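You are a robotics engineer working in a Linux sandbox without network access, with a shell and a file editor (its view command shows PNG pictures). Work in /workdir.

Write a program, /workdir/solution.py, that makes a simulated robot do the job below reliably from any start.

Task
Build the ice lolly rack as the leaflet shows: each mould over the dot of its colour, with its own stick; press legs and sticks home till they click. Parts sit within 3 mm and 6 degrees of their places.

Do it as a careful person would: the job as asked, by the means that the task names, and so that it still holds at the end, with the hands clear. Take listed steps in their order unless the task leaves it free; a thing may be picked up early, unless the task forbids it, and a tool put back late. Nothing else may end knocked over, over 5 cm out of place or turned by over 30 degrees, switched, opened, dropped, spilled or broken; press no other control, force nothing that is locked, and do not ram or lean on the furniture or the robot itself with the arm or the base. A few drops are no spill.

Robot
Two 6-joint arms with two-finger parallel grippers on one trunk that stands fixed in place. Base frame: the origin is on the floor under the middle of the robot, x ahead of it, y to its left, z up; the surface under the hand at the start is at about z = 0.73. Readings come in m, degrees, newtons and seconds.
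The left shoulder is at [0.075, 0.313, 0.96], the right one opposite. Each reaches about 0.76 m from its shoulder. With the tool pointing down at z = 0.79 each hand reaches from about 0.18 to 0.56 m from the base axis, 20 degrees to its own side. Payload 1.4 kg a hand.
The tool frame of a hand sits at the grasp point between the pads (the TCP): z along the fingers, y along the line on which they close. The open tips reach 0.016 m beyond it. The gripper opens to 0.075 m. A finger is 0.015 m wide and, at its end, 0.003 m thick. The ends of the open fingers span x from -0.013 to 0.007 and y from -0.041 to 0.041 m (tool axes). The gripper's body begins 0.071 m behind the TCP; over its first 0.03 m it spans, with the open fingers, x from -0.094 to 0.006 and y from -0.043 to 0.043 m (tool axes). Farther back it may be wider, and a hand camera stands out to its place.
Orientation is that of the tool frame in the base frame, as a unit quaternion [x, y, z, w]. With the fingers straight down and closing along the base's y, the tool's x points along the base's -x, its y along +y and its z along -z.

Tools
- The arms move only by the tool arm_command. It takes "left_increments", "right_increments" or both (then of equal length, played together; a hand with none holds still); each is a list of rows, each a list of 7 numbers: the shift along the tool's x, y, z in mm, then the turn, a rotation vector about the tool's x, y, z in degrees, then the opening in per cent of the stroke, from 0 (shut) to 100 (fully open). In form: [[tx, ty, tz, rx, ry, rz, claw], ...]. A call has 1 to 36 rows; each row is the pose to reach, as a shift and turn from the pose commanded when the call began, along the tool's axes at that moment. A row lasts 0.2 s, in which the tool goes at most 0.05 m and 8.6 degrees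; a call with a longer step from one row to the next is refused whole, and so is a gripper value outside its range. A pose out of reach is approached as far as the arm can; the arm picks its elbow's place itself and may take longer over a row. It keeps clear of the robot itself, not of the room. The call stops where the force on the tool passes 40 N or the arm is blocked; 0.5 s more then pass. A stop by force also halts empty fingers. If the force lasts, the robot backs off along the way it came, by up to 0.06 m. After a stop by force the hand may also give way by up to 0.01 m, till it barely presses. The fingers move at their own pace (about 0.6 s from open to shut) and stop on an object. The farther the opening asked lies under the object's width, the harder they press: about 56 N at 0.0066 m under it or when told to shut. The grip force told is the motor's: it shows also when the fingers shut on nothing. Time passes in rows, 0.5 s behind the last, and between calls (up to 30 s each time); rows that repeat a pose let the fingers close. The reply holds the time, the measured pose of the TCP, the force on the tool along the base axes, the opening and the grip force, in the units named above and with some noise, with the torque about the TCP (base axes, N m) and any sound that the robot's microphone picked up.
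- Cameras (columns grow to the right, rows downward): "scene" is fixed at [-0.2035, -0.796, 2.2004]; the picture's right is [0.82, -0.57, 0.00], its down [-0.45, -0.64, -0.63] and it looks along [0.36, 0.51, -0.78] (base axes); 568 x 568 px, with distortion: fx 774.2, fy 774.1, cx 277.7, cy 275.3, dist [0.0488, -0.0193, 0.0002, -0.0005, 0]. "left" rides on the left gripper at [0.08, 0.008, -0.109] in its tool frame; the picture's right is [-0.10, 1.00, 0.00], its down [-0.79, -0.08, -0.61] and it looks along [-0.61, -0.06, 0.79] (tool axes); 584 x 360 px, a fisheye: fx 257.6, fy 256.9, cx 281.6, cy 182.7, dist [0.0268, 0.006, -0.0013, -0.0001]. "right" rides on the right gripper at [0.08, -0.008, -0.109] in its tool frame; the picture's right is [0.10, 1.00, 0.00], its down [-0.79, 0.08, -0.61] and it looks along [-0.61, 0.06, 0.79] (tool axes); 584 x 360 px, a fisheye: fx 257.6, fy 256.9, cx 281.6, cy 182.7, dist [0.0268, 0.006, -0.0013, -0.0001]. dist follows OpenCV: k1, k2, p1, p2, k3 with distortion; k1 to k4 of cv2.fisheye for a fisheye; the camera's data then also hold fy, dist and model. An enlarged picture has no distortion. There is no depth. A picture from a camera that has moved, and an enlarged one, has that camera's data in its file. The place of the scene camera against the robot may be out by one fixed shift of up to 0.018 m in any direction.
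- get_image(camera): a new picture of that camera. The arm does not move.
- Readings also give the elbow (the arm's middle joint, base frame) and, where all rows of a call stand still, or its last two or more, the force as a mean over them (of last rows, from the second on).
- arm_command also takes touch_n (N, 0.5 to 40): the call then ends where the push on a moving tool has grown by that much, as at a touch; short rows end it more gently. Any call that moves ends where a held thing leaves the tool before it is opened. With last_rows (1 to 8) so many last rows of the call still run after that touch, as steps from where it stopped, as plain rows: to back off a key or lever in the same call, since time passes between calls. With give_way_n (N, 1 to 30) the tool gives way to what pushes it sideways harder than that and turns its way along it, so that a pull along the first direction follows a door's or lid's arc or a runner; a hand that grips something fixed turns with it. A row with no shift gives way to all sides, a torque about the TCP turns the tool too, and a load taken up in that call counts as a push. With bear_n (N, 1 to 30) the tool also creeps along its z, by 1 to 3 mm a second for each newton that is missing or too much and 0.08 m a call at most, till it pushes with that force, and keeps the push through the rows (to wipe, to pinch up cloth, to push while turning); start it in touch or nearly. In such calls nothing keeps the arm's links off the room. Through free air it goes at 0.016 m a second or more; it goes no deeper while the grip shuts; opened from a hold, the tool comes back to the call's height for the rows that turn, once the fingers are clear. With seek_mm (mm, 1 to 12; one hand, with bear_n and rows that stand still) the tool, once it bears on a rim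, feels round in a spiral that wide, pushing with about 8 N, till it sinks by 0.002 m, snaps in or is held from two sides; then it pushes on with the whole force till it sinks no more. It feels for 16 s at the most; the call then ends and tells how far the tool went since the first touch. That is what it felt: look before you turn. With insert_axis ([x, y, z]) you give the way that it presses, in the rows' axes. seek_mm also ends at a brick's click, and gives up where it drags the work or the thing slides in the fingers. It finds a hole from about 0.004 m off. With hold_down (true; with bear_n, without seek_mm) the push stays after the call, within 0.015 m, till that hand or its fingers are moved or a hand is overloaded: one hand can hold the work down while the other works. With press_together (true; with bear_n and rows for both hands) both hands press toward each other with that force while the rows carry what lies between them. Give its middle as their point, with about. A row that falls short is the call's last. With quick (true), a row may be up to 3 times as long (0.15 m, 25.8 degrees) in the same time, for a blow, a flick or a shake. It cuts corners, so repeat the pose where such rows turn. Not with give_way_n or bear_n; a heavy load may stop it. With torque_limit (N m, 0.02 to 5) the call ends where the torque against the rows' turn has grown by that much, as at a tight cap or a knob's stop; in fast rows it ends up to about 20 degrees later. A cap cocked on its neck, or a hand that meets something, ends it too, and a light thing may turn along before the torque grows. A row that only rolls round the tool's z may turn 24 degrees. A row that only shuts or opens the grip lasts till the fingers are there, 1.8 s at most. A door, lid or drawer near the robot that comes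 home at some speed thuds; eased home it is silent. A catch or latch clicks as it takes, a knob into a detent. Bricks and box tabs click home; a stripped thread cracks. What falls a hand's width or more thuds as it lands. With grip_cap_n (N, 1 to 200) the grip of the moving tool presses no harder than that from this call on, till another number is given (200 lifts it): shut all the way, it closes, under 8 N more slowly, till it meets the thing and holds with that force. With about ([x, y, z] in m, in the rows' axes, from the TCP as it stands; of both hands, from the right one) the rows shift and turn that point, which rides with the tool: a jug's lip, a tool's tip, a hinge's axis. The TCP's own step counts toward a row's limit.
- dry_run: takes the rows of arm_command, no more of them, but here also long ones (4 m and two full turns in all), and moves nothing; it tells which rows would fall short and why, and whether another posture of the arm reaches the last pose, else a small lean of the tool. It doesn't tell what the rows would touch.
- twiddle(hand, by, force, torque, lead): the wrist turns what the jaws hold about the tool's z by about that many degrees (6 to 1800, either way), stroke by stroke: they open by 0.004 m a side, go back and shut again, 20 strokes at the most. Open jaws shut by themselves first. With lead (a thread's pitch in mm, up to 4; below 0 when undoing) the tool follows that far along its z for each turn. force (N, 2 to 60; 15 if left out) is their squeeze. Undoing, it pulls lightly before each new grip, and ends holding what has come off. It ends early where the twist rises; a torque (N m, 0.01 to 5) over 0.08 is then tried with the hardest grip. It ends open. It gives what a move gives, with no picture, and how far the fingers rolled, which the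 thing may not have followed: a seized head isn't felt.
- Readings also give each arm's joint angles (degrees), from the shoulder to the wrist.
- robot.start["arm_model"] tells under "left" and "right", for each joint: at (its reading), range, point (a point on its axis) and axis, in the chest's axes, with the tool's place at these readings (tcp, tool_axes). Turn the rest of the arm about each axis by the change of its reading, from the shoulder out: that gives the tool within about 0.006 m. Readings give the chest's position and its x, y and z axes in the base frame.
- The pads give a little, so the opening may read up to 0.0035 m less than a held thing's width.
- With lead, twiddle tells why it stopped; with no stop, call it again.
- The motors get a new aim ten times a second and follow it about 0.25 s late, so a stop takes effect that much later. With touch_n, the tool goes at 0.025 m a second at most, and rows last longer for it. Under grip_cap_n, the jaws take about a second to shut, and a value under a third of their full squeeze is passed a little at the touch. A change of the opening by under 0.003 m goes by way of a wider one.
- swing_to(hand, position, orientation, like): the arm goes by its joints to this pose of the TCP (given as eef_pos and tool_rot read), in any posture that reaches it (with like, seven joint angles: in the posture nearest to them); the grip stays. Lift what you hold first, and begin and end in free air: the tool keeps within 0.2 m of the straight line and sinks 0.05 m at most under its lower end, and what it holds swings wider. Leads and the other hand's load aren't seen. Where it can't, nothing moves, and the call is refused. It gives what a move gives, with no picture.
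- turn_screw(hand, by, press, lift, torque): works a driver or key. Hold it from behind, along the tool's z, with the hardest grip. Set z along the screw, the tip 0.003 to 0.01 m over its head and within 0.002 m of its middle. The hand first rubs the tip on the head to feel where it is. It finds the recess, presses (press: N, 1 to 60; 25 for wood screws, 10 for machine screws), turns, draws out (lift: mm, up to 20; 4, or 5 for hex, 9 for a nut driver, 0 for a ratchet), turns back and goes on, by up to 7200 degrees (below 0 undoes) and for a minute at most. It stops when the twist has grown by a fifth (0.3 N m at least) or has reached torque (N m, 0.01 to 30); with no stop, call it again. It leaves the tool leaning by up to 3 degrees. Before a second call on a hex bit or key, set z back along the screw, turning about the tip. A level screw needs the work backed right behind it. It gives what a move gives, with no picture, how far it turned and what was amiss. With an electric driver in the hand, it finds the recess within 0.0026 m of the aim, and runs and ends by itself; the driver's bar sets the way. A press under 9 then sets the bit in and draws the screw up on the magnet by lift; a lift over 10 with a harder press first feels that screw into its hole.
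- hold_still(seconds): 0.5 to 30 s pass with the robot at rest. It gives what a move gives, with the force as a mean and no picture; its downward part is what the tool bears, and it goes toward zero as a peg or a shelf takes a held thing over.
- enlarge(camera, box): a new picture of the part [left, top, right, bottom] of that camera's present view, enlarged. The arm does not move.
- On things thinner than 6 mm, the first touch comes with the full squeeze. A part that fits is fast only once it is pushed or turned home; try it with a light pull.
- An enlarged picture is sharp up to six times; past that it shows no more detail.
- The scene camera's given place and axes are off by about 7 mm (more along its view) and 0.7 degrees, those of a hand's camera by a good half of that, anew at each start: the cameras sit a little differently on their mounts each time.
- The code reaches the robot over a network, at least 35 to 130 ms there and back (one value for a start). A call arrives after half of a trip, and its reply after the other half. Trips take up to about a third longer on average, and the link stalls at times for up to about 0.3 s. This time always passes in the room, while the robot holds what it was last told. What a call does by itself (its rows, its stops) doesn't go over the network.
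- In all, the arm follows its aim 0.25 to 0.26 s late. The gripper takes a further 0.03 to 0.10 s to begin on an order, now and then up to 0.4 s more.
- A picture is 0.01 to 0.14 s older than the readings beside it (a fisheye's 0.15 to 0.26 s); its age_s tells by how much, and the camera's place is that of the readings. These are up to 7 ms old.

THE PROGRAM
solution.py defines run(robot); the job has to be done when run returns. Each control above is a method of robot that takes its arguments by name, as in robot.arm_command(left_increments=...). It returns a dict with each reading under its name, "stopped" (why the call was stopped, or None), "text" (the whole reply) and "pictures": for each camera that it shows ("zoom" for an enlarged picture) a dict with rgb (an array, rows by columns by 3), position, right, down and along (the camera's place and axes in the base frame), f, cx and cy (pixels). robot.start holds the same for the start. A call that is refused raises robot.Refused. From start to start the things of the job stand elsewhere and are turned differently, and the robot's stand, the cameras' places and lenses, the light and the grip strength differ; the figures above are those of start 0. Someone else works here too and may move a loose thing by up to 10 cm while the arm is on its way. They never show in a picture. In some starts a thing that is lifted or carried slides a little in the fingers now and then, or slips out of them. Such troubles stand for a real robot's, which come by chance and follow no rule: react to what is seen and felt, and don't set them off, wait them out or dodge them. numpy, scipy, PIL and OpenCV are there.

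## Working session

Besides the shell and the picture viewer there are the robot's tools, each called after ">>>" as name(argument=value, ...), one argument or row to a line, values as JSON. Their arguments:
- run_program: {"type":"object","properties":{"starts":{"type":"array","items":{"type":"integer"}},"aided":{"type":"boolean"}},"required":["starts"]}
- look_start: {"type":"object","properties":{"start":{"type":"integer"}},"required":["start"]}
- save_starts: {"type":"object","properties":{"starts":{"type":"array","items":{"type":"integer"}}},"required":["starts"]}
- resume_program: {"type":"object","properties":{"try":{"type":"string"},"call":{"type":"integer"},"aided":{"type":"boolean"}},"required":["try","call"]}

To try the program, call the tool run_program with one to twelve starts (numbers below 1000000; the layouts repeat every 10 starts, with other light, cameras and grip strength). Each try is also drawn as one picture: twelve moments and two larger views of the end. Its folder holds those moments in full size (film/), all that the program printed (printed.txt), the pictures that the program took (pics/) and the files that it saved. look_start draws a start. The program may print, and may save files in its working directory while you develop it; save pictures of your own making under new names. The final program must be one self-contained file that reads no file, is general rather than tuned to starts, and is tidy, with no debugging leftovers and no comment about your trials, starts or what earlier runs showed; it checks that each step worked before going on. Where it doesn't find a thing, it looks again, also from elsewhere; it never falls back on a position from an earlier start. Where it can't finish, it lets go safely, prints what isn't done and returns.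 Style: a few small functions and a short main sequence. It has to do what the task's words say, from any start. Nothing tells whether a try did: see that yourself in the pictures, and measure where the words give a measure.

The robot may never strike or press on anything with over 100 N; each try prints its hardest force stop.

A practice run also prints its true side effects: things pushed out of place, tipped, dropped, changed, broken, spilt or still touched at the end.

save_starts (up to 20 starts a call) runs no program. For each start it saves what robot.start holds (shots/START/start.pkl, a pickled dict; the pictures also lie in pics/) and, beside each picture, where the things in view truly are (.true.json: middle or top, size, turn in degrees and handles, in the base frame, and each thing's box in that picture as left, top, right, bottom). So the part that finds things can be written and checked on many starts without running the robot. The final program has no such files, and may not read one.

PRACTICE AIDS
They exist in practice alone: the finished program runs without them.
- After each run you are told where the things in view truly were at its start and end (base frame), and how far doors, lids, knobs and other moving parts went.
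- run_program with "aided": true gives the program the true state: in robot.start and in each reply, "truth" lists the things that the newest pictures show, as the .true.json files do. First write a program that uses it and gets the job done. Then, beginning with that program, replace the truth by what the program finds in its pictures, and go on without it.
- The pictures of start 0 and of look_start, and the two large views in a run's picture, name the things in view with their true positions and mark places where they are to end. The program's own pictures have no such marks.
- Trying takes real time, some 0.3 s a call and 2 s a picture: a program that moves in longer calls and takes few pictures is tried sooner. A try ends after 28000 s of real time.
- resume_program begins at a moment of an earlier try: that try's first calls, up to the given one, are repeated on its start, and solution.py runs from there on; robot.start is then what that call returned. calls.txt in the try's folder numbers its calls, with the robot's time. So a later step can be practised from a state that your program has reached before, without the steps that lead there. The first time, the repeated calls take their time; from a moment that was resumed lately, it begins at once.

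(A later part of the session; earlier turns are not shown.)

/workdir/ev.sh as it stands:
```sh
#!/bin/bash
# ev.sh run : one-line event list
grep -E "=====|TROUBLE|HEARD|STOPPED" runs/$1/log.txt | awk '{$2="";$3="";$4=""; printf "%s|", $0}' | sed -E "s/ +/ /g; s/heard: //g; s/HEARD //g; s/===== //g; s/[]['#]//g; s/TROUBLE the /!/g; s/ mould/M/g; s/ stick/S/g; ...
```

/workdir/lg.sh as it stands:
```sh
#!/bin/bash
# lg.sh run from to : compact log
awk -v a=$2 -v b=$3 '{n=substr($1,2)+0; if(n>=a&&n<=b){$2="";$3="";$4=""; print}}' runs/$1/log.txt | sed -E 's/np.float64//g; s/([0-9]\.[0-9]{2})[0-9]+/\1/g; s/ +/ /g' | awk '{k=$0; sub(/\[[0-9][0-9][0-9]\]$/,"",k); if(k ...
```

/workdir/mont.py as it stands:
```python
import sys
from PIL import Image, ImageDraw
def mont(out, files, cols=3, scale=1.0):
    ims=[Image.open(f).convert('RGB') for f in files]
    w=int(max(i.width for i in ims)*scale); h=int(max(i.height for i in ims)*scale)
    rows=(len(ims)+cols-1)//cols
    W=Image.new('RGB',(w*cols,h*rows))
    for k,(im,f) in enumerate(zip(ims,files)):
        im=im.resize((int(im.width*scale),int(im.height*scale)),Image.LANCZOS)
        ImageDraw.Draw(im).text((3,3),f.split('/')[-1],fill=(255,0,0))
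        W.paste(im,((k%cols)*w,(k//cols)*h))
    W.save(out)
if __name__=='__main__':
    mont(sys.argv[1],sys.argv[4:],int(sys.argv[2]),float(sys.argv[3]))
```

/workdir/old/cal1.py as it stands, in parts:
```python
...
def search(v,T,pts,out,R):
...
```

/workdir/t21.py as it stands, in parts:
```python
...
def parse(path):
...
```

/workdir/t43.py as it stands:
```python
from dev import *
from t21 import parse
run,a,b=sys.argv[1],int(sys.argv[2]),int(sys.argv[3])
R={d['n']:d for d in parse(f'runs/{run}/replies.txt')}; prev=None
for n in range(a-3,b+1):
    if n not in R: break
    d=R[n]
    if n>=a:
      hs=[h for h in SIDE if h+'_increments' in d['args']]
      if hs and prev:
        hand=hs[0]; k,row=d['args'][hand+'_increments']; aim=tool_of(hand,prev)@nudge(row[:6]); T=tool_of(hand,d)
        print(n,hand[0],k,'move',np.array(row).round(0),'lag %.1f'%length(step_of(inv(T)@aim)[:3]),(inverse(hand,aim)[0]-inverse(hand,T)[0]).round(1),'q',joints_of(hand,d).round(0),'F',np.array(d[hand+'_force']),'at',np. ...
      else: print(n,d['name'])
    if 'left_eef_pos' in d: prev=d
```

```bash
cd /workdir; ./ev.sh 023_start51 3000; grep -n "===== orange stick" runs/023_start51/log.txt | head -3
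```

```text
147 pan|193 leg|234 +|237 -|246 leg|291 +|293 -|314 +|315 -|331 +|347 +|349 plate|385 --|418 +|436 +|438 redM|478 orangeM|514 yellowM|552 greenM|592 blueM|603 TROUBLE neither hand can get at the blueM|603 purpleM|641 blueM 1|651 TROUBLE no finger reaches the spot to press on|651 blueM 2|659 TROUBLE no finger reaches the spot to press on|659 blueM 3|758 --|780 !blueM nosit|780 blueM 4|834 +|849 +|851 redS|861 !redS is no longer where it was|861 orangeS|869 TROUBLE neither hand can get at the orangeS|869 yellowS|924 --|927 +|928 +|930 +|932 -|933 -|966 ++|987 greenS|1050 +|1059 blueS|1098 --|1101 +|1102 -|1105 +|1114 purpleS|1171 +|1172 -|1173 +|1177 -|1178 ++|1179 -|1182 +|1183 -|1191 redS 1|1204 !redS is no longer where it was|1204 orangeS 1|1229 !fingers have missed the orangeS|1229 redS 2|1240 !redS is no longer where it was|1240 orangeS 2|1261 TROUBLE neither hand can get at the orangeS|1264 redS 3|1274 !redS is no longer where it was|1274 orangeS 3|1295 TROUBLE neither hand can get at the orangeS|1295 redS 4|1360 +|1367 +|1379 orangeS 4|1399 TROUBLE neither hand can get at the orangeS|1399 orangeS 5|1410 !orangeS is no longer where it was|1410 orangeS 6|1464 -|1465 +|1468 +|1469 --|1471 +|1517 !orangeS nosit|1517 orangeS 7|1571 !orangeS nosit|1571 orangeS 8|1708 !orangeS nosit|1708 orangeS 9|1791 !orangeS is not to be seen|1791 orangeS 10|

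322:#861 t1498 r2594 c172 ===== orange stick 0 
498:#1204 t2118 r3631 c224 ===== orange stick 1 
510:#1240 t2181 r3725 c231 ===== orange stick 2 
```

```bash
cd /workdir; ./lg.sh 023_start51 1455 1570 150; ./lg.sh 023_start51 851 861;  ./lg.sh 023_start51 1191 1274
```

```text
#1456 watch 0.95 0.84 [ 0.44 0.08 -0.22 -0.35 0.21 -0.6 ] 0.00 [255]
#1456 onto 0.69 [ 2.57 2.16 -1.31 -0. -0. 0. ] [ 0.77 0.03 -1.09 -0.54] [256]
#1456 in hand [ 0.36 0.05 -0.39 -0.42 0.2 -0.67]
#1461 entered [-0.2 -0.7 51. ] h51.0 [-0.2 -0.6 -0.2] [0.9, -0.7, 0.5] m1
#1462 lowered [ 0.4 -2.2 40.4] h40.4 [-0.9 -0.8 -0.2] [-0.5, -0.2, 0.6] m1
#1463 press 1 [-1.3 -0.3 36.5] h36.5 [-0.3 -0.2 -0.2] [-1.1, -0.6, 1.2] m2
#1464 HEARD ['heard: pop']
#1464 press 1 [-1. -0.5 35.1] h35.1 [-0.3 -0.3 -0.3] [1.0, -1.4, 1.6] m3
#1465 HEARD ['heard: snap']
#1465 press 2.6 [-1.3 -1.1 32.9] h32.9 [-0.6 -0.1 -0.2] [0.2, -0.6, 1.9] m2
#1466 press 4.2 [-1.7 -1.1 28.6] h28.6 [-0.6 0.1 -0.3] [1.7, -2.3, 3.8] m2
#1467 press 4.2 [-1.7 -0.6 27.4] h27.4 [-0.5 -0.1 -0.3] [1.2, -0.6, 5.0] m2
#1468 HEARD ['heard: snap']
#1468 press 5.8 [-1.6 -0.7 27.5] h27.5 [-0.5 -0. -0.2] [-0.9, 0.2, 6.0] m1
#1469 HEARD ['heard: pop, pop']
#1469 press 7.4 [-1.5 -0.7 21.5] h21.5 [-0.3 0.3 -0.2] [-0.5, 0.5, 5.5] m3
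#1470 press 7.4 [-7.4 3.8 7.3] h7.3 [ 0.6 1.6 -0.2] [-4.0, 2.8, 4.3] m3
#1471 HEARD ['heard: snap']
#1471 relaxed [-8.1 4.2 7.5] h7.5 [ 0.5 1.5 -0.2] [1.4, -2.0, 0.1] m2
#1478 onto 0.70 [-2.94 1.31 -2.32 -0. -0. 0.14] [-0.8 -5.94 2.76 6.65] [258]
#1478 sits orange stick 0.46 [-3.36 2.58 8.98 0.42 -0.28 -0.75] 9.09 [260]
#1489 onto 0.78 [ 2.74 -0. -2.36 -0. -0. -0.05] [-1.6 -1.28 2.66 -0.84 -5.6 0.04] [262]
#1489 sits orange stick 0.30 [-3.64 -0.5 7.42 1. 0.65 1.27] 7.69 [265]
#1499 find rack 0.87 [268]
#1508 onto 0.63 [ 0.89 -0. 0.23 0. 0. 0.02] [-1.07 0.31 0.89 -0.61 0.39 -0.39] [269]
#1508 sits orange stick 0.16 [-4.81 4.14 4.76 3.03 -0.88 -1.03] 5.36 [272]
#1517 onto 0.67 [ 0.79 1.79 -0.54 -0. -0. -0.04] [-0.5 0.27 -0.56 0.87 1.01 -1.53] [275]
#1517 sits orange stick 0.23 [-0.93 4.27 -0.31 0.27 -2.65 0.97] 0.94 [278]
#1517 TROUBLE the orange stick does not sit in its place
#1517 ===== orange stick 7
#1523 inspect 0.35 [-4.47 5.95 0.87 -2.62 -3.79 -1.84] [281]
#1523 inspect wider 0.02 0.51 [282]
#1532 inspect wider 0.13 0.51 [283]
#1534 onto 0.84 [-4.12 0. -0.18 -0. -0. 0.06] [-0.34 0.12] [284]
#1534 sits orange stick 0.65 [-2.53 2.53 5.8 -0. -0.34 -0.27] 5.88 [285]
#1543 onto 0.65 [ 2.13 2.14 -2. -0. -0. -0.08] [-1.36 2.31 -0.59 1.9 2.56 -1.48] [286]
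#1543 sits orange stick 0.31 [-6.79 1.86 9.36 0.12 0.12 -0.84] 9.39 [289]
#1552 find rack 0.82 [292]
#1562 onto 0.60 [ 2.26 0.66 -0.98 0. -0. 0.1 ] [ 0. 0. -0.5 1.19 0.28 -1.56] [293]
#1562 sits orange stick 0.20 [-5.43 -0.5 0.57 2.62 3.01 0.84] 1.53 [296]
#851 ===== red stick 0
#857 inspect 0.91 [-0.92 0.69 -0.1 0.87 0.33 -0.03] [145]
#857 try right 4.45 [ 1. 1. 0.35 -47.15 308.22 -13.3 -6.24]
#861 pre-grasp 0 [-0. 0. 0. 0. 0. -0.] [146]
#861 TROUBLE the red stick is no longer where it was
#861 ===== orange stick 0
#1191 onto 0.77 [ 0.31 -1.64 0.33 0.01 0.01 0.11] [0.19 1.27 0.49 0.9 ] [211]
#1191 sits purple stick 0.61 [ 0.81 0.36 0.09 0.21 0.06 -0.54] 0.12 [213]
#1191 ===== red stick 1
#1200 inspect 0.96 [-0.38 -0.69 0.72 -0.06 -0.18 0.69] [215]
#1200 try right 4.87 [ 1. 1. -1.23 -47.45 305.18 -11.37 -0.49]
#1204 pre-grasp 0 [ 0. 0. 0. 0. -0. -0.] [216]
#1204 TROUBLE the red stick is no longer where it was
#1204 ===== orange stick 1
#1211 inspect 0.69 [ 0.19 0.35 0.22 0.07 -0.03 0.31] [217]
#1211 inspect wider 0.02 0.69 [218]
#1211 try right 6.12 [ 1. 0. 12.43 0.69 221.4 3.37 12.02]
#1216 pre-grasp 0.65 [ 0.07 0.16 -0.02 0.08 -0.15 -0.43] [219]
#1227 gripped [-0.47 0.2 0.43 -0.07 0.16 -0.08] 0 0.04
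#1229 TROUBLE the fingers have missed the orange stick
#1229 ===== red stick 2
#1236 inspect 0.97 [ 0.26 0.1 -0.24 -0.16 -0.16 -0.49] [220]
#1236 try right 4.57 [ 1. 1. 1.32 -43.52 307.94 -12.16 -1.32]
#1240 pre-grasp 0 [ 0. 0. 0. 0. -0. 0.] [221]
#1240 TROUBLE the red stick is no longer where it was
#1240 ===== orange stick 2
#1248 inspect 0.08 [ 0.8 4.9 -2.46 4.89 -0.36 1.1 ] [222]
#1248 inspect wider 0.02 0.77 [223]
#1248 try right 5.56 [ 0. 1. 6.21 -34.25 17.21 -17.89 6.33]
#1248 drag {((0.03), (0.0), (0.0)): (2.64), ((0.02), (0.02), (0.0)): (2.57), ((2.14e-18), (0.03), (0.0)): (14.78), ((-0.02), (-0.0
#1261 TROUBLE neither hand can get at the orange stick
#1264 ===== red stick 3
#1270 inspect 0.90 [ 0.07 1.26 -0.61 0.14 0.12 -0.33] [224]
#1270 try right 4.61 [ 1. 1. -1.98 -46.86 305.91 -13.01 -2.37]
#1274 pre-grasp 0 [-0. 0. -0. 0. -0. -0.] [225]
#1274 TROUBLE the red stick is no longer where it was
#1274 ===== orange stick 3
```

```bash
cd /workdir; r=runs/023_start51; python3 mont.py v/a.png 3 0.6 $r/n145.jpg $r/n146.jpg $r/n219.jpg $r/n260.jpg $r/n265.jpg $r/n272.jpg
```

```text
(no output)
```

View /workdir/v/a.png

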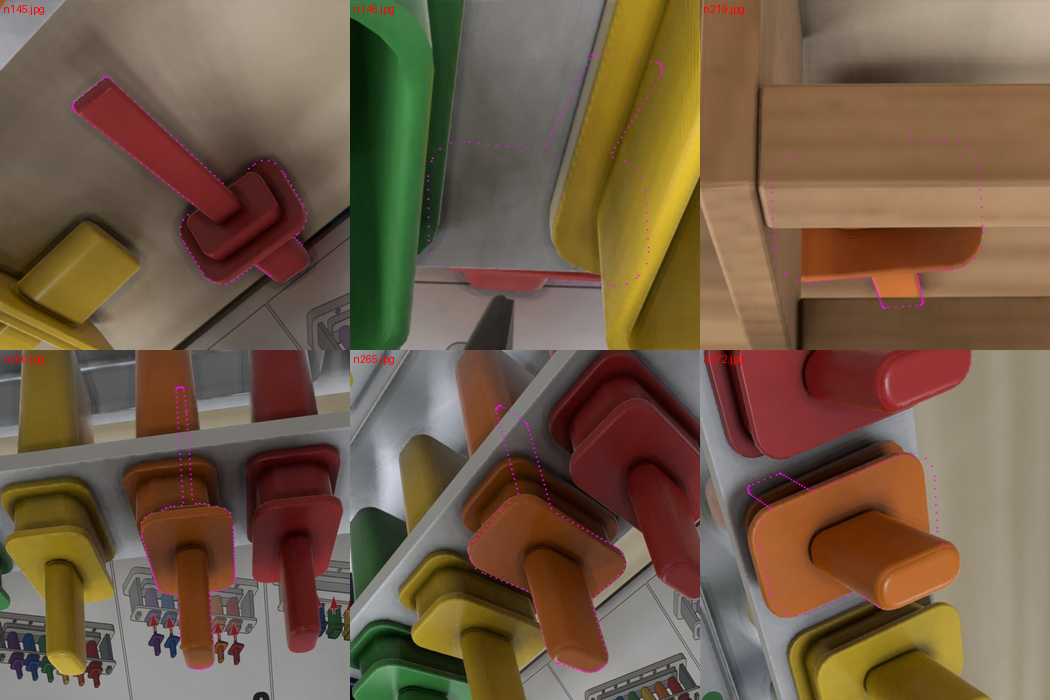

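```bash
cd /workdir; ./ev.sh 023_start59 3000; ./lg.sh 023_start59 915 945; python3 t43.py 023_start59 926 940; for s in 50 52 53 54 55 57 58; do echo $s; ./ev.sh 023_start$s 4000 | tr '|' '\n' | grep -E '!|TROUBLE|STOPPED' | tr '\n' '|'; echo; done
```

```text
146 pan|196 leg|241 +|249 leg|290 +|298 plate|336 -|337 -|360 +|379 +|380 -|416 +|418 redM|457 orangeM|495 yellowM|539 greenM|579 blueM|622 purpleM|661 redS|728 +|736 orangeS|799 +|807 yellowS|867 +|901 --|920 !yellowS nosit|920 greenS|937 STOPPED right stopped in row 12 (right hand): the force on the tool passed its limit at 40 N (the readings are from after the stop); the commanded pose is now the measured one 0.0186|937 !right arm was stopped: stopped in row 12 (right hand): the force on the tool passed its limit at 40 N (the readings are from after the stop); the commanded pose is now the measured one|938 greenS 1|938 !right arm finds no free way|939 greenS 2|940 ++|1052 +-|1053 +|1054 -|1061 blueS|1087 +|1127 -|1128 -|1135 +|1144 purpleS|1171 !right hand caught|1172 purpleS 1|1214 +|1215 -|1217 +|1218 +|1219 -|1238 +|1253 +|1288 --|1290 +|1291 -|1342 +|1358 +|1397 --|

#920 onto 0.76 [-0.04 -0. 0.6 0. 0. -0.19] [-2.04 -1.98 0.61 0.87 -0.23 0.1 ] [176]
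#920 sits yellow stick 0.62 [ 1.07 -0.19 4.48 -0.14 -0.18 -0.24] 4.53 [179]
#920 TROUBLE the yellow stick does not sit in its place
#920 ===== green stick 0
#926 inspect 0.79 [ 0.42 -1.77 2.87 1.22 0.41 5.26] [182]
#926 try right 3.90 [ 1. 1. 12.62 -48.93 68.8 5.37 -3.63]
#926 try right 5.82 [ 1. 1. -4. 28. 111.38 0. 0. ]
#930 pre-grasp 0.94 [ 1.35 -0.3 -0.32 0.05 -0.07 -0. ] [183]
#933 gripped [ 0.05 0.05 -0.18 -0.36 0.12 -0.14] 0.01 0.02
#937 STOPPED right stopped in row 12 (right hand): the force on the tool passed its limit at 40 N (the readings are from after the
#937 TROUBLE the right arm was stopped: stopped in row 12 (right hand): the force on the tool passed its limit at 40 N (the readin
#938 ===== green stick 1
#938 own right 28.44 pass ((4.12), (0.04), array([ 0. , 13.93, 11.25, 111.18, 111.18, -28.47]), array([-104.94, 31.18, 145.49, -24
#938 TROUBLE the right arm finds no free way
#939 ===== green stick 2
#939 own right 28.44 pass ((4.12), (0.04), array([ 0. , 13.93, 11.25, 111.18, 111.18, -28.47]), array([-126.45, -1.58, 173.14, -2.
#940 HEARD ['heard: snap, snap']
#944 watch 0 225.2 [ 0. 0. 0. -0. -0. 0.] 0.00 [184]
926 enlarge
927 r 3 move [-0. -0.  0. -0.  0. -0. 42.] lag 0.4 [ 0.1 -0.   0.  -0.1  0.   0.1] q [-29.  20. 110.  37. -37. -76.] F [ 0.4  0.1 -0.4] at [ 0.42 -0.43  0.87] 
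928 r 11 move [26. 82. 35. 35.  2. 53. 42.] lag 1.7 [ 0.4 -0.2  0.3 -0.1  0.6  0.3] q [-15.   3. 149. -10.  -2.  -1.] F [ 1.3  0.1 -0.6] at [ 0.37 -0.38  0.82] 
929 hold_still
930 enlarge
931 r 5 move [ 2.  3. 30.  0.  0. -0. 42.] lag 1.7 [ 0.4  0.4 -0.6  0.4  0.5  0.2] q [-14.  12. 148. -18.  -2.   0.] F [-1.   0.4  1.1] at [ 0.38 -0.38  0.8 ] 
932 r 6 move [ 1.  1. 37.  0.  0. -0. 42.] lag 0.5 [-0.3 -0.  -0.1  0.3 -0.5 -0.3] q [-13.  22. 144. -24.  -0.   1.] F [-0.3  0.3  1.5] at [ 0.4  -0.38  0.77] 
933 r 3 move [-0.  0.  0. -0. -0. -0.  0.] lag 0.4 [ 0.1  0.   0.1 -0.1  0.1  0.2] q [-13.  22. 144. -24.  -0.   1.] F [-0.9 -0.6  0.8] at [ 0.4  -0.38  0.77] 
934 r 9 move [ -0.  -9. -61.  -0.   0.  -0.   0.] lag 6.8 [-0.4 -1.5  0.7 -1.  -0.6 -0.3] q [-15.   6. 149. -11.  -2.  -1.] F [ 4.4 -0.3 -3.6] at [ 0.36 -0.38  0.81] 
935 r 2 move [-5. -1. -3. -0. -2.  0.  0.] lag 11.3 [ 0.2  0.  -0.9 -0.9  0.3  0.3] q [-16.   5. 150. -11.  -2.  -2.] F [ 3.2  0.1 -4.7] at [ 0.36 -0.38  0.81] 
936 r 3 move [-11.   0.   1.   0.  -2.   0.   0.] lag 10.8 [ 0.2  0.  -0.5 -1.5  0.4  0.3] q [-16.   5. 150. -11.  -2.  -1.] F [ 1.  -0.2 -5.5] at [ 0.36 -0.38  0.81] 
937 r 12 move [-1.  8. 61.  0. -0.  0.  0.] lag 31.6 [ 0.5  4.9  0.4 -1.   0.3  0.3] q [-14.  18. 144. -22.  -1.   0.] F [-0.1  0.2  0.7] at [ 0.41 -0.38  0.79] 
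938 r 6 move [-27.   2. -31.  -0.   0.  -0.   0.] lag 35.1 [ 0.1 -2.  -1.5 -2.5 -1.   0. ] q [-14.  11. 143.  -8.  -0.   0.] F [ 1.6 -1.1 -9.9] at [ 0.38 -0.38  0.8 ] 
939 r 7 move [ 10.  -3. -29.   1.   6.   0.   0.] lag 7.5 [ 0.5 -0.5 -1.   1.5 -0.8  0.2] q [-14.   6. 141.   5.   2.   0.] F [  2.9  -2.3 -12.8] at [ 0.35 -0.38  0.82] 
940 r 18 move [  88.  257. -196.  -34.   70.   52.    0.] lag 16.1 [ 0.3  2.9  2.2 -1.  -1.8  3.4] q [ 13.   1. 136.  30. -57.  75.] F [ 0.5 -0.4 -0.4] at [ 0.27 -0.08  0.95] snap, snap
50
739 STOPPED right stopped in row 1 (right hand): the held thing left the tool; the commanded pose is now the measured one|739 !orangeS has left the hand|768 !yellowS has slid in the fingers|1200 !yellowM nosit|1261 !greenM nosit|1286 !left hand caught|
52
798 !orangeS nosit|824 STOPPED right stopped in row 8 (right hand): the held thing left the tool; the commanded pose is now the measured one|824 !yellowS has left the hand|947 !greenS nosit|1059 !right hand caught|1436 !yellowM nosit|1468 !right hand caught|1487 TROUBLE no finger reaches the spot to press on|1532 !greenS nosit|1725 !greenM nosit|
53
463 !orangeM caught|845 !orangeS nosit|1191 !left hand caught|1233 !yellowM nosit|1311 !orangeS nosit|1352 !yellowS nosit|1418 !greenM nosit|1445 !right hand caught|1553 !orangeS is no longer where it was|1573 !orangeS is no longer where it was|1662 !orangeS is not to be seen|
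54

55
878 !greenS caught|937 !purpleS is no longer where it was|
57
301 STOPPED left stopped in row 6 (left hand): the held thing left the tool; the commanded pose is now the measured one|301 !plate has left the hand|548 !greenM has slid in the fingers|1229 !blueM nosit|1280 !purpleM nosit|1352 !yellowM nosit|1401 !redS nosit|1450 !orangeS nosit|1504 !yellowS nosit|1567 !greenM nosit|
58
303 STOPPED right stopped in row 9 (right hand): the held thing left the tool; the commanded pose is now the measured one|303 !plate has left the hand|437 TROUBLE neither hand can get at the orangeM|648 TROUBLE neither hand can get at the orangeM|669 TROUBLE neither hand can get at the orangeM|1005 STOPPED left None 0.0203|1005 !left arm falls short|1109 !greenS nosit|1115 TROUBLE neither hand can get at the blueS|1190 !fingers have missed the blueS|1210 !fingers have missed the blueS|1648 !blueM nosit|
```

```bash
cd /workdir; export OMP_NUM_THREADS=1; for a in "50 1280 1287" "52 1054 1060" "52 1463 1469" "53 1186 1192" "53 1440 1446" "59 1165 1172"; do set -- $a; echo "== $1"; ./lg.sh 023_start$1 $(($2-12)) $3 110| tail -3; python3 t43.py 023_start$1 $2 $3 | cut -c1-170; done
```

```text
== 50
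#1273 onto 0.78 [0.14 0. 0.06 0. 0. 0.14] [ 0.71 -0.09 0.03 -0.25 -0.03 -0.01] [325]
#1273 sits blue mould 0.45 [ 0.36 1.69 10.68 0.31 -0.56 2.68] 10.86 [328]
#1286 TROUBLE the left hand is caught on something
1280 enlarge
1281 l 3 move [ 0.  0.  0. -0.  0. -0.  4.] lag 0.0 [0. 0. 0. 0. 0. 0.] q [-47.  42.  62.  61. -30. -85.] F [-1.7  2.  -0.1] at [ 0.44 -0.04  0.92] 
1282 l 8 move [-54.  32.  48.   4.  37.   2.   4.] lag 3.0 [-0.1 -0.6  0.8  0.  -0.1  0.1] q [-24.  50.  55.  65.  12. -61.] F [-4.6  0.6 -0.6] at [0.48 0.03 0.9 ] 
1283 l 6 move [-1. 10. 32. -0.  0.  0.  4.] lag 6.3 [ 0.1  0.4  0.5 -0.4 -0.3  0.1] q [-25.  50.  62.  58.  12. -61.] F [ 3.3 -0.3  3.9] at [0.48 0.03 0.87] 
1284 l 2 move [-1.  3.  5. -1. -0. -0.  4.] lag 5.8 [ 0.   1.  -0.7  0.7 -0.5 -0.2] q [-25.  49.  63.  57.  13. -61.] F [-1.5  1.   3. ] at [0.48 0.03 0.87] 
1285 l 2 move [-1.  3.  5. -1.  0. -0.  4.] lag 5.5 [-0.1  0.8 -0.5  0.6 -0.5  0.2] q [-24.  49.  63.  57.  13. -61.] F [-2.6  2.4  3.9] at [0.48 0.03 0.87] 
1286 l 2 move [-0.  3.  5. -1. -0.  0.  4.] lag 5.3 [-0.   0.   0.9 -0.7 -0.5  0. ] q [-25.  50.  61.  58.  12. -61.] F [-1.5  0.7  4.9] at [0.48 0.03 0.87] 
1287 l 6 move [ -0.  -2. -39.   0.   0.  -0.   4.] lag 27.0 [ 0.4 -2.5 -1.   0.2  1.2  0.3] q [-24.  50.  58.  65.  12. -60.] F [ 1.2 -0.6 -1. ] at [0.47 0.04 0.88] 
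== 52
#1051 gripped [ 0.15 -0.38 0.62 0.16 -0.12 -0.03] 0.04 0.04
#1059 TROUBLE the right hand is caught on something
#1059 ===== yellow stick 1
1054 r 2 move [-4. -2. -3.  1. -1. -0.  0.] lag 5.9 [-0.  -0.4 -0.1 -0.5  0.2  0.1] q [-14.  60.  59.  38. -11. -20.] F [-1.2  0.5 -2.6] at [ 0.6  -0.41  0.79] 
1055 r 2 move [-5. -2. -3.  1. -1. -0.  0.] lag 5.4 [-0.  -0.1 -0.6 -0.   0.1 -0.1] q [-14.  59.  59.  38. -11. -20.] F [ 2.6 -1.  -4. ] at [ 0.6  -0.41  0.79] 
1056 r 7 move [-0. -1. 28. -0.  0. -0.  0.] lag 17.0 [ 0.2  1.9 -0.1 -0.7 -0.7 -0.1] q [-14.  63.  54.  38. -11. -20.] F [-4.6  0.5 -0.4] at [ 0.61 -0.42  0.78] 
1057 r 3 move [ 0.  0.  0. -0. -0. -0. 72.] lag 10.9 [0.  0.1 0.4 1.6 0.1 0.3] q [-14.  63.  54.  37. -11. -20.] F [-1.8  0.3  0.9] at [ 0.62 -0.42  0.79] 
1058 r 6 move [-14.  -5. -49.   2.  -2.  -0.  72.] lag 7.0 [-0.5 -0.4 -0.3  0.5 -0.1 -0.5] q [-14.  54.  61.  36. -10. -20.] F [ 3.3 -0.4  0.1] at [ 0.61 -0.42  0.83] 
1059 r 3 move [12. -0.  8. -1.  2.  0. 72.] lag 8.4 [ 0.2  0.8 -0.1  0.2 -0.3 -0.1] q [-14.  55.  60.  38. -10. -20.] F [-1.2  0.1 -0.6] at [ 0.6  -0.42  0.83] 
1060 r 3 move [ 0.  0.  0. -0.  0.  0. 27.] lag 1.6 [ 0.  -0.2  0.1 -0.2  0.1  0.4] q [-14.  56.  59.  38. -11. -21.] F [-2.8  1.6 -0.1] at [ 0.6  -0.42  0.83] 
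== 52
#1468 HEARD ['heard: snap']
#1468 TROUBLE the right hand is caught on something
#1469 HEARD ['heard: pop']
1463 r 3 move [ 0.  0.  0.  0.  0. -0.  4.] lag 0.0 [0. 0. 0. 0. 0. 0.] q [47. 22. 94. 41. 33. 76.] F [-0.3 -0.7  0.7] at [ 0.4  -0.01  0.93] 
1464 r 11 move [-70. -33.  66.  18.  51.  37.   4.] lag 1.9 [-0.1  0.1 -0.1  0.5 -0.3 -0.4] q [ 15.  46.  64.  70. -22.  84.] F [4.5 1.  0.4] at [ 0.47 -0.08  0.91] 
1465 r 6 move [-13.  -3.  33.   0.   0.  -0.   4.] lag 6.4 [-0.   0.9 -0.2 -0.4  0.3  0. ] q [ 15.  46.  70.  64. -23.  83.] F [-2.1 -0.5  1.5] at [ 0.47 -0.08  0.88] pop
1466 r 2 move [-3.  1.  5.  0. -0.  0.  4.] lag 6.0 [ 0.1  0.5  0.3 -0.7  0.6  0.3] q [ 15.  47.  70.  64. -23.  83.] F [-2.3  0.1  2.5] at [ 0.47 -0.08  0.88] 
1467 r 2 move [-3.  0.  5.  0. -1.  0.  4.] lag 5.8 [ 0.   0.1  0.6 -0.8  1.   0. ] q [ 15.  47.  69.  64. -24.  84.] F [-1.1  0.3  4.9] at [ 0.47 -0.08  0.88] 
1468 r 2 move [-4. -1.  4.  0. -1. -0.  4.] lag 5.0 [ 0.1  0.1  0.6 -0.7  0.9  0.3] q [ 15.  47.  69.  64. -23.  83.] F [-3.  -1.   5.4] at [ 0.47 -0.08  0.88] snap
1469 r 6 move [  5.   1. -39.  -0.   1.  -0.   4.] lag 20.6 [-0.4 -1.1 -1.7  2.4 -2.4 -0.8] q [ 13.  47.  65.  70. -22.  82.] F [-10.1  -0.4  -1.2] at [ 0.47 -0.1   0.89]
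== 53
#1179 sits orange mould 0.49 [ 1.32 -4.04 5.94 0.07 -1.34 -0.72] 6.28 [259]
#1188 HEARD ['heard: pop, pop']
#1191 TROUBLE the left hand is caught on something
1186 l 3 move [ 0.  0.  0. -0. -0.  0.  4.] lag 0.0 [0. 0. 0. 0. 0. 0.] q [ -47.   41.   68.   74.  -38. -102.] F [-0.3  1.4  0.2] at [0.41 0.03 0.9 ] 
1187 l 12 move [-82.   1.  65. -14.  54. -26.   4.] lag 0.9 [ 0.1  0.4 -0.6  0.5  0.6  0.3] q [-13.  46.  62.  76.  16. -92.] F [ 0.4 -0.7  1.1] at [0.47 0.11 0.9 ] 
1188 l 6 move [-8. -3. 33. -0.  1.  0.  4.] lag 5.7 [-0.1 -0.1  1.2 -1.  -0.5 -0.1] q [-13.  48.  66.  70.  17. -92.] F [0.1 0.2 2. ] at [0.47 0.11 0.87] pop, pop
1189 l 2 move [-2.  1.  5. -0. -0. -0.  4.] lag 5.7 [ 0.1  0.4  0.1  0.1 -0.8 -0.2] q [-14.  47.  67.  70.  17. -92.] F [-3.9  0.7  2.3] at [0.47 0.11 0.87] 
1190 l 2 move [-4.  1.  4. -1. -1. -0.  4.] lag 4.7 [-0.1  0.5 -0.2  0.5 -1.  -0.2] q [-13.  47.  67.  69.  18. -92.] F [ 3.5 -0.8  5.3] at [0.47 0.11 0.87] 
1191 l 2 move [-3.  1.  4. -1. -1. -0.  4.] lag 4.5 [-0.1  0.3  0.2  0.  -0.8 -0.2] q [-13.  47.  68.  69.  17. -92.] F [-2.1 -0.6  4. ] at [0.47 0.11 0.87] 
1192 l 6 move [  3.  -1. -39.   0.   1.   0.   4.] lag 18.2 [ 0.5 -1.1 -1.3  0.6  2.4  1. ] q [-12.  48.  61.  77.  16. -92.] F [-6.9  1.  -1.8] at [0.48 0.12 0.89] 
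== 53
#1433 sits blue mould 0.41 [ 0.51 0.64 5.75 -0.53 -1.06 -0.83] 6.05 [399]
#1443 HEARD ['heard: pop, pop']
#1445 TROUBLE the right hand is caught on something
1440 enlarge
1441 r 3 move [ 0.  0. -0. -0.  0. -0.  4.] lag 0.2 [ 0. -0.  0. -0.  0.  0.] q [ 46.  17. 129. -25.  36.  59.] F [ 0.6 -1.  -0.2] at [ 0.43 -0.01  0.9 ] 
1442 r 11 move [-22. -12.  39.  22.  56.  11.   4.] lag 5.6 [-0.1  0.1  0.9 -0.4  0.1 -0.1] q [ 23.  46.  64.  56. -17.  59.] F [-6.8 -1.2 -1.8] at [ 0.48 -0.03  0.9 ] 
1443 r 7 move [ -4. -17.  36.   1.   0.   0.   4.] lag 6.9 [-0.   1.  -0.5  0.5  0.4 -0.2] q [ 23.  46.  71.  49. -17.  59.] F [-0.1 -0.2  2.3] at [ 0.48 -0.03  0.87] pop
1444 r 2 move [-1. -4.  6.  1.  0.  0.  4.] lag 6.8 [ 0.1  0.6  0.1  0.2  0.6 -0.1] q [ 23.  46.  70.  49. -18.  59.] F [-3.6 -0.5  3.5] at [ 0.48 -0.03  0.86] 
1445 r 2 move [-1. -4.  5.  1. -0.  0.  4.] lag 7.2 [ 0.   0.3  0.4  0.2  0.9 -0.1] q [ 23.  47.  70.  49. -18.  59.] F [-1.2 -0.5  5.7] at [ 0.48 -0.03  0.86] 
1446 r 6 move [  2.   4. -39.  -1.   0.  -0.   4.] lag 25.1 [-0.4 -2.  -1.3  0.2 -1.2 -0. ] q [ 22.  45.  70.  53. -18.  58.] F [-0.1  0.4 -1. ] at [ 0.47 -0.04  0.88] 
== 59
#1167 gripped [-0.16 -0.41 1.75 0.24 0.11 -0.16] 0.01 0.01
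#1171 TROUBLE the right hand is caught on something
#1172 ===== purple stick 1
1165 r 2 move [-0. -1.  2.  0. -0. -0. 30.] lag 2.0 [ 0.1  0.4 -0.  -0.4  0.3 -0.1] q [-29.  30. 119.  24.   5.  10.] F [-6.5  3.9 20.3] at [ 0.34 -0.46  0.77] 
1166 r 2 move [-0. -0.  2.  0. -0. -0. 30.] lag 1.7 [-0.   0.4 -0.2 -0.1  0.2 -0.1] q [-29.  30. 119.  23.   5.  10.] F [-7.   4.2 22.8] at [ 0.34 -0.46  0.77] 
1167 r 3 move [0. 0. 0. 0. 0. 0. 0.] lag 1.5 [-0.2 -0.4  0.3 -0.  -0.5 -0.3] q [-29.  31. 118.  23.   6.  10.] F [-7.1  3.5 20.7] at [ 0.34 -0.46  0.76] 
1168 r 6 move [ -5.  -2. -35.  -0.   0.   0.   0.] lag 27.7 [-0.2 -3.8 -2.   6.8 -2.3 -1. ] q [-29.  29. 118.  24.   8.  11.] F [ 0.5 -0.7 -0.5] at [ 0.34 -0.47  0.77] 
1169 r 11 move [ 5.  2. 35.  0.  0.  0.  0.] lag 28.0 [ 0.   4.9  0.4 -4.6 -0.1  0.4] q [-29.  30. 119.  22.   8.  11.] F [-7.7  4.3 19.6] at [ 0.34 -0.47  0.77] 
1170 r 3 move [ 0.  0.  0.  0.  0.  0. 27.] lag 5.0 [ 0.5 -0.1  0.2 -0.4 -0.7  0.4] q [-30.  30. 118.  22.   9.  10.] F [-7.   2.7 20.3] at [ 0.33 -0.48  0.77] 
1171 r 6 move [ -8.  -9. -35.   3.  -2.   1.  27.] lag 28.1 [-0.2 -4.2 -1.4  5.7  0.7 -0.5] q [-28.  28. 119.  22.  12.  13.] F [ 1.7 -0.5  0.5] at [ 0.34 -0.48  0.77] 
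1172 r 6 move [-2. -0. -6.  3. -2.  1. 27.] lag 1.2 [-0.  -0.1  0.1 -0.3 -0.1  0.2] q [-27.  27. 120.  22.  16.  15.] F [ 0.9 -0.3 -1.1] at [ 0.34 -0.48  0.78] 
```

```bash
cd /workdir; export OMP_NUM_THREADS=1; cat t21.py | head -20; python3 t43.py 023_start59 1158 1167 | cut -c1-170; cat > t52.py <<'E'
import glob,numpy as np
from t21 import parse
F=[];big=[]
for f in sorted(glob.glob('runs/023_*/replies.txt')):
    for d in parse(f):
        if 'left_force' not in d: continue
        for h in('left','right'):
            n=np.linalg.norm(d[h+'_force'])
            if d['name']=='hold_still': F.append(n)
            if n>13 and h+'_increments' in d['args']: big.append((f[14:16],d['n'],h[0],round(n)))
print(np.percentile(F,[50,90,99,99.9,100])); print(' '.join('%s#%d%s:%d'%b for b in big))
E
python3 t52.py
```

```text
from dev import *
import re, ast
def parse(path):
    out=[]
    for blk in open(path).read().split('## ')[1:]:
        head,*lines=blk.split('\n'); n,name,args=head.split(' ',2); d={'n':int(n),'name':name,'args':ast.literal_eval(args.strip())}
        for l in lines:
            if ': ' in l:
                k,v=l.strip().split(': ',1)
                try: d[k]=ast.literal_eval(v)
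                except Exception: d[k]=v
        out.append(d)
    return out
def jac(hand,q):
    fr=link_frames(hand,q); p=fr[-1][:3,3]; J=[]
    for F,ax in zip(fr,(Z,Y,Y,Y,-X,Z)):
        a=F[:3,:3]@ax; J.append(np.r_[np.cross(a,p-F[:3,3]),a])
    return np.array(J)
if __name__=='__main__':
    R=parse('runs/013_start7/replies.txt')
1158 r 6 move [ 3. -1. 38.  0. -0. -0. 30.] lag 4.0 [-0.2  0.9 -0.3 -0.4 -0.  -0.1] q [-29.  30. 119.  24.   5.  10.] F [-1.7  0.9  3.9] at [ 0.34 -0.46  0.77] 
1159 r 2 move [-1. -1.  4.  0.  0.  0. 30.] lag 3.7 [-0.2  0.8 -0.3 -0.4 -0.   0. ] q [-29.  30. 119.  24.   5.  10.] F [-3.4  2.2  6.9] at [ 0.34 -0.46  0.77] 
1160 r 2 move [-1. -0.  4.  0.  0.  0. 30.] lag 3.5 [ 0.   0.7 -0.1 -0.6  0.2  0.3] q [-29.  30. 119.  24.   5.   9.] F [-6.4  3.5  9.6] at [ 0.34 -0.46  0.77] 
1161 r 2 move [-0.  0.  3.  0. -0.  0. 30.] lag 3.6 [ 0.2  0.3  0.5 -1.3  0.6  0.5] q [-30.  30. 118.  25.   5.   9.] F [-6.1  2.7 11.5] at [ 0.34 -0.46  0.77] 
1162 r 2 move [-1.  0.  4.  1. -1.  0. 30.] lag 3.3 [ 0.2  0.2  0.7 -1.5  0.7  0.4] q [-30.  30. 118.  25.   5.   9.] F [-3.8  2.3 14.2] at [ 0.34 -0.46  0.77] 
1163 r 2 move [-1. -0.  3.  1. -1.  0. 30.] lag 3.1 [ 0.   0.2  0.5 -1.2  0.6  0.3] q [-29.  30. 118.  24.   5.  10.] F [-5.   4.  17.4] at [ 0.34 -0.46  0.77] 
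1164 r 2 move [-1. -1.  3.  1. -1.  0. 30.] lag 2.5 [-0.   0.4 -0.  -0.4  0.3 -0.2] q [-29.  30. 119.  24.   5.  10.] F [-5.9  2.2 18.6] at [ 0.34 -0.46  0.77] 
1165 r 2 move [-0. -1.  2.  0. -0. -0. 30.] lag 2.0 [ 0.1  0.4 -0.  -0.4  0.3 -0.1] q [-29.  30. 119.  24.   5.  10.] F [-6.5  3.9 20.3] at [ 0.34 -0.46  0.77] 
1166 r 2 move [-0. -0.  2.  0. -0. -0. 30.] lag 1.7 [-0.   0.4 -0.2 -0.1  0.2 -0.1] q [-29.  30. 119.  23.   5.  10.] F [-7.   4.2 22.8] at [ 0.34 -0.46  0.77] 
1167 r 3 move [0. 0. 0. 0. 0. 0. 0.] lag 1.5 [-0.2 -0.4  0.3 -0.  -0.5 -0.3] q [-29.  31. 118.  23.   6.  10.] F [-7.1  3.5 20.7] at [ 0.34 -0.46  0.76] 
[ 1.27  2.47  3.7   7.88 11.71]
51#139r:14 51#142r:14 51#934l:14 51#1080r:13 51#1231r:13 51#1295r:15 51#1305r:14 51#1308r:13 51#1393r:14 52#500l:14 52#737l:15 52#774l:14 52#1264r:14 52#1559r:14 53#792l:13 53#1259l:13 53#1260l:15 54#122r:15 54#127r:14 54#599r:14 54#795l:13 54#805l:13 54#1292l:13 54#1388l:15 54#1406l:15 54#1424l:13 54#1444r:13 54#1461r:14 54#1478r:13 57#1257r:13 57#1381l:15 57#1428l:13 57#1481l:14 58#642l:13 58#680l:14 58#691l:14 58#760r:14 58#762r:14 58#1089r:14 58#1434l:14 58#1451l:14 58#1490r:14 58#1491r:13 59#900r:16 59#939r:13 59#1161r:13 59#1162r:15 59#1163r:19 59#1164r:20 59#1165r:22 59#1166r:24 59#1167r:22 59#1169r:21 59#1170r:22
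```

```bash
cd /workdir; cat > t53.py <<'E'
import glob,re,sys
from collections import defaultdict
D=defaultdict(list)
for f in sorted(glob.glob(f'runs/{sys.argv[1]}_*/log.txt')):
    cur=None; seq=[]; last=None
    for l in open(f):
        if '=====' in l:
            if seq: D[cur.split()[-1]].append('>'.join(seq))
            cur=' '.join(l.split('=====')[1].split()[:-1]); seq=[]
        m=re.search(r'^#(\d+) .* sits (.*?) ([\d.]+) \[.*\] (\S+) \[',l)
        if m and m.group(2)==cur and m.group(1)!=last:
            last=m.group(1); seq.append('%.1f'%float(m.group(4))+('(%.2f)'%float(m.group(3)) if float(m.group(3))<.55 else ''))
for k,v in D.items(): print(k,' '.join(v))
E
python3 t53.py 023; ./lg.sh 023_start51 725 780 120
```

```text
pan 3.3>1.9 0.6 0.8 0.8 1.7 0.9 1.1 1.0 1.6
leg 1.1 1.3 0.5 0.1 1.2 0.7 0.9 0.5 2.4 0.0 0.8 0.1 0.4 0.5 0.4 0.1 0.1 0.1
plate 0.3 1.4 0.2 0.8 2.1 1.4 1.3 1.9 1.4
mould 0.2 0.2 0.3 0.7 0.2 0.5 0.2 0.5 0.5 0.8 0.2 3.1>4.1>5.1>5.5 2.6 0.6 0.3 0.6 0.2 0.7 0.2 0.4 0.2 0.7 0.6 0.9 0.5 0.3 0.2 0.3 0.4 0.7 0.4 0.2 0.2 0.4 0.8 0.4 1.3 0.2 0.1 0.4 0.3 0.7 1.1 0.3 0.3 0.5 0.9 1.3 0.3 0.3 0.4 0.3 0.3 0.2 0.4
stick 2.0 0.8 0.1 0.5 0.3 4.2>5.7>4.0>1.9 0.7 0.3 0.1 0.7 9.1(0.47)>7.7(0.31)>5.4(0.16)>0.9(0.23) 5.9>9.4(0.31)>1.5(0.20)>2.1(0.21) 3.8>6.3(0.32)>4.7(0.25)>6.7(0.26) 1.3 6.6>7.6>3.5>2.9 4.9(0.40)>12.9(0.19)>3.3>3.4 1.6 0.4 1.9 4.4>5.9>6.6>6.7 3.4(0.53)>3.0>1.0 0.3 0.3 1.1>5.4>5.9>0.2 6.5(0.48)>6.5>2.7 2.7 0.3 0.7 0.1 0.7 3.6>1.3 0.4 0.7 0.9 0.8 2.2 1.7 2.6 1.0 0.8 0.6 0.2 4.8>6.1>6.1>6.9 0.7 1.6 0.2 3.8>5.7>5.4>4.5 2.2 1.7
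#727 entered [ 1.6 0.3 56.8] h56.8 [ 0.1 -0.7 0. ] [0.9, -0.6, 0.7] m0
#728 lowered [ 1.9 0.3 19.8] h19.8 [ 0.1 -0.9 -0. ] [-3.8, 0.3, -0.7] m0
#735 onto 0.83 [-1.39 -0. -2.12 -0. -0. 0.15] [-4.2 -2.41 5.64 0.55] [112]
#735 sits blue mould 0.85 [ 1.85 0.99 2.98 0.57 -0.31 -0.03] 3.11 [114]
#748 onto 0.74 [-1.35 -0. -1.26 0. -0. -0.2 ] [ 1.16 -2.93 1.67 0.32 0.43 0.22] [116]
#748 sits blue mould 0.71 [ 3.07 0.84 3.99 -0.13 -0.35 0.54] 4.08 [119]
#758 HEARD ['heard: pop, pop']
#759 press on blue mould 0 2 [2.59 3.6 4.63] 2
#760 press on blue mould 0 5 [2.77 4.06 5.25] 2
#771 onto 0.75 [ 1.31 0.02 -0.88 0.01 -0. 0.09] [ 0.25 -0.99 -0.64 -0.57 -0.06 0.08] [122]
#771 sits blue mould 0.67 [ 1.62 0.84 5. 0.3 -0.27 0.57] 5.09 [125]
#780 onto 0.66 [-0.24 1.01 -0.38 0. -0. 0. ] [ 0.08 -0.68 -0. -0.01 0.19 -0.22] [128]
#780 sits blue mould 0.67 [ 1.64 0.54 5.41 -0.05 -0.41 0.39] 5.50 [131]
#780 TROUBLE the blue mould does not sit in its place
#780 ===== blue mould 4
```

```bash
cd /workdir; r=runs/023_start51; python3 mont.py v/a.png 3 0.6 $r/n113.jpg $r/n114.jpg $r/n117.jpg $r/n118.jpg $r/n119.jpg $r/n130.jpg; python3 - <<'E'
import json
for l in open('/workdir/runs/023_start51/truth.jsonl'):
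    n,t=json.loads(l)
    if 725<n<840:
        for x in t if isinstance(t,list) else sum(t.values(),[]):
            if 'blue' in x.get('name','') and 'mould' in x['name'] : print(n,{k:v for k,v in x.items() if k not in('name','box')})
E
./lg.sh 023_start51 780 835 120 | head -40
```

```text
#780 onto 0.66 [-0.24 1.01 -0.38 0. -0. 0. ] [ 0.08 -0.68 -0. -0.01 0.19 -0.22] [128]
#780 sits blue mould 0.67 [ 1.64 0.54 5.41 -0.05 -0.41 0.39] 5.50 [131]
#780 TROUBLE the blue mould does not sit in its place
#780 ===== blue mould 4
#786 inspect 0.68 [ 2.19 0.09 4.89 0.15 -0.4 0.65] [134]
#786 inspect wider 0.02 0.68 [135]
#786 try right 1.29 [ 1. 1. 2.42 14.59 154.87 1.68 -6.53]
#790 pre-grasp 1 [ 0.09 0.55 -0.37 -0.02 0.08 -0.49] [136]
#793 gripped [ 0.12 -1.28 -0.07 -0.3 -0.03 -0.03] 0.03 0.03
#800 own right 0.22 pass None
#803 watch 0.92 9.61 [ 0.43 -0.22 -0.03 -0.78 -0.1 1.66] 0.03 [137]
#807 watch 0.91 0.92 [ 1.25 1.33 -0.09 -0.6 -2.65 1.65] 0.03 [138]
#807 onto 0.60 [ 2.25 -1.78 2. -0.01 -0. 0.64] [-0.73 -0.07 -2.9 1.05] [139]
#807 in hand [ 0.84 1.2 0.5 -0.42 -2.48 1.8 ]
#813 entered [ 0.9 0.9 53.2] h53.2 [ 0.2 -0.3 0.1] [0.4, -0.1, 0.9] m2
#814 lowered [ 1.3 1. 16.3] h16.3 [ 0.2 -0.3 0.2] [-0.1, 0.1, 1.3] m2
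#821 onto 0.61 [-0.93 -1.65 0.17 -0. -0. 0.06] [-0.09 -0.78 1.73 0.25] [141]
#821 sits blue mould 0.86 [ 0.64 3.39 2.52 0.04 0.26 -2.26] 2.57 [143]
#834 HEARD ['heard: snap']
```

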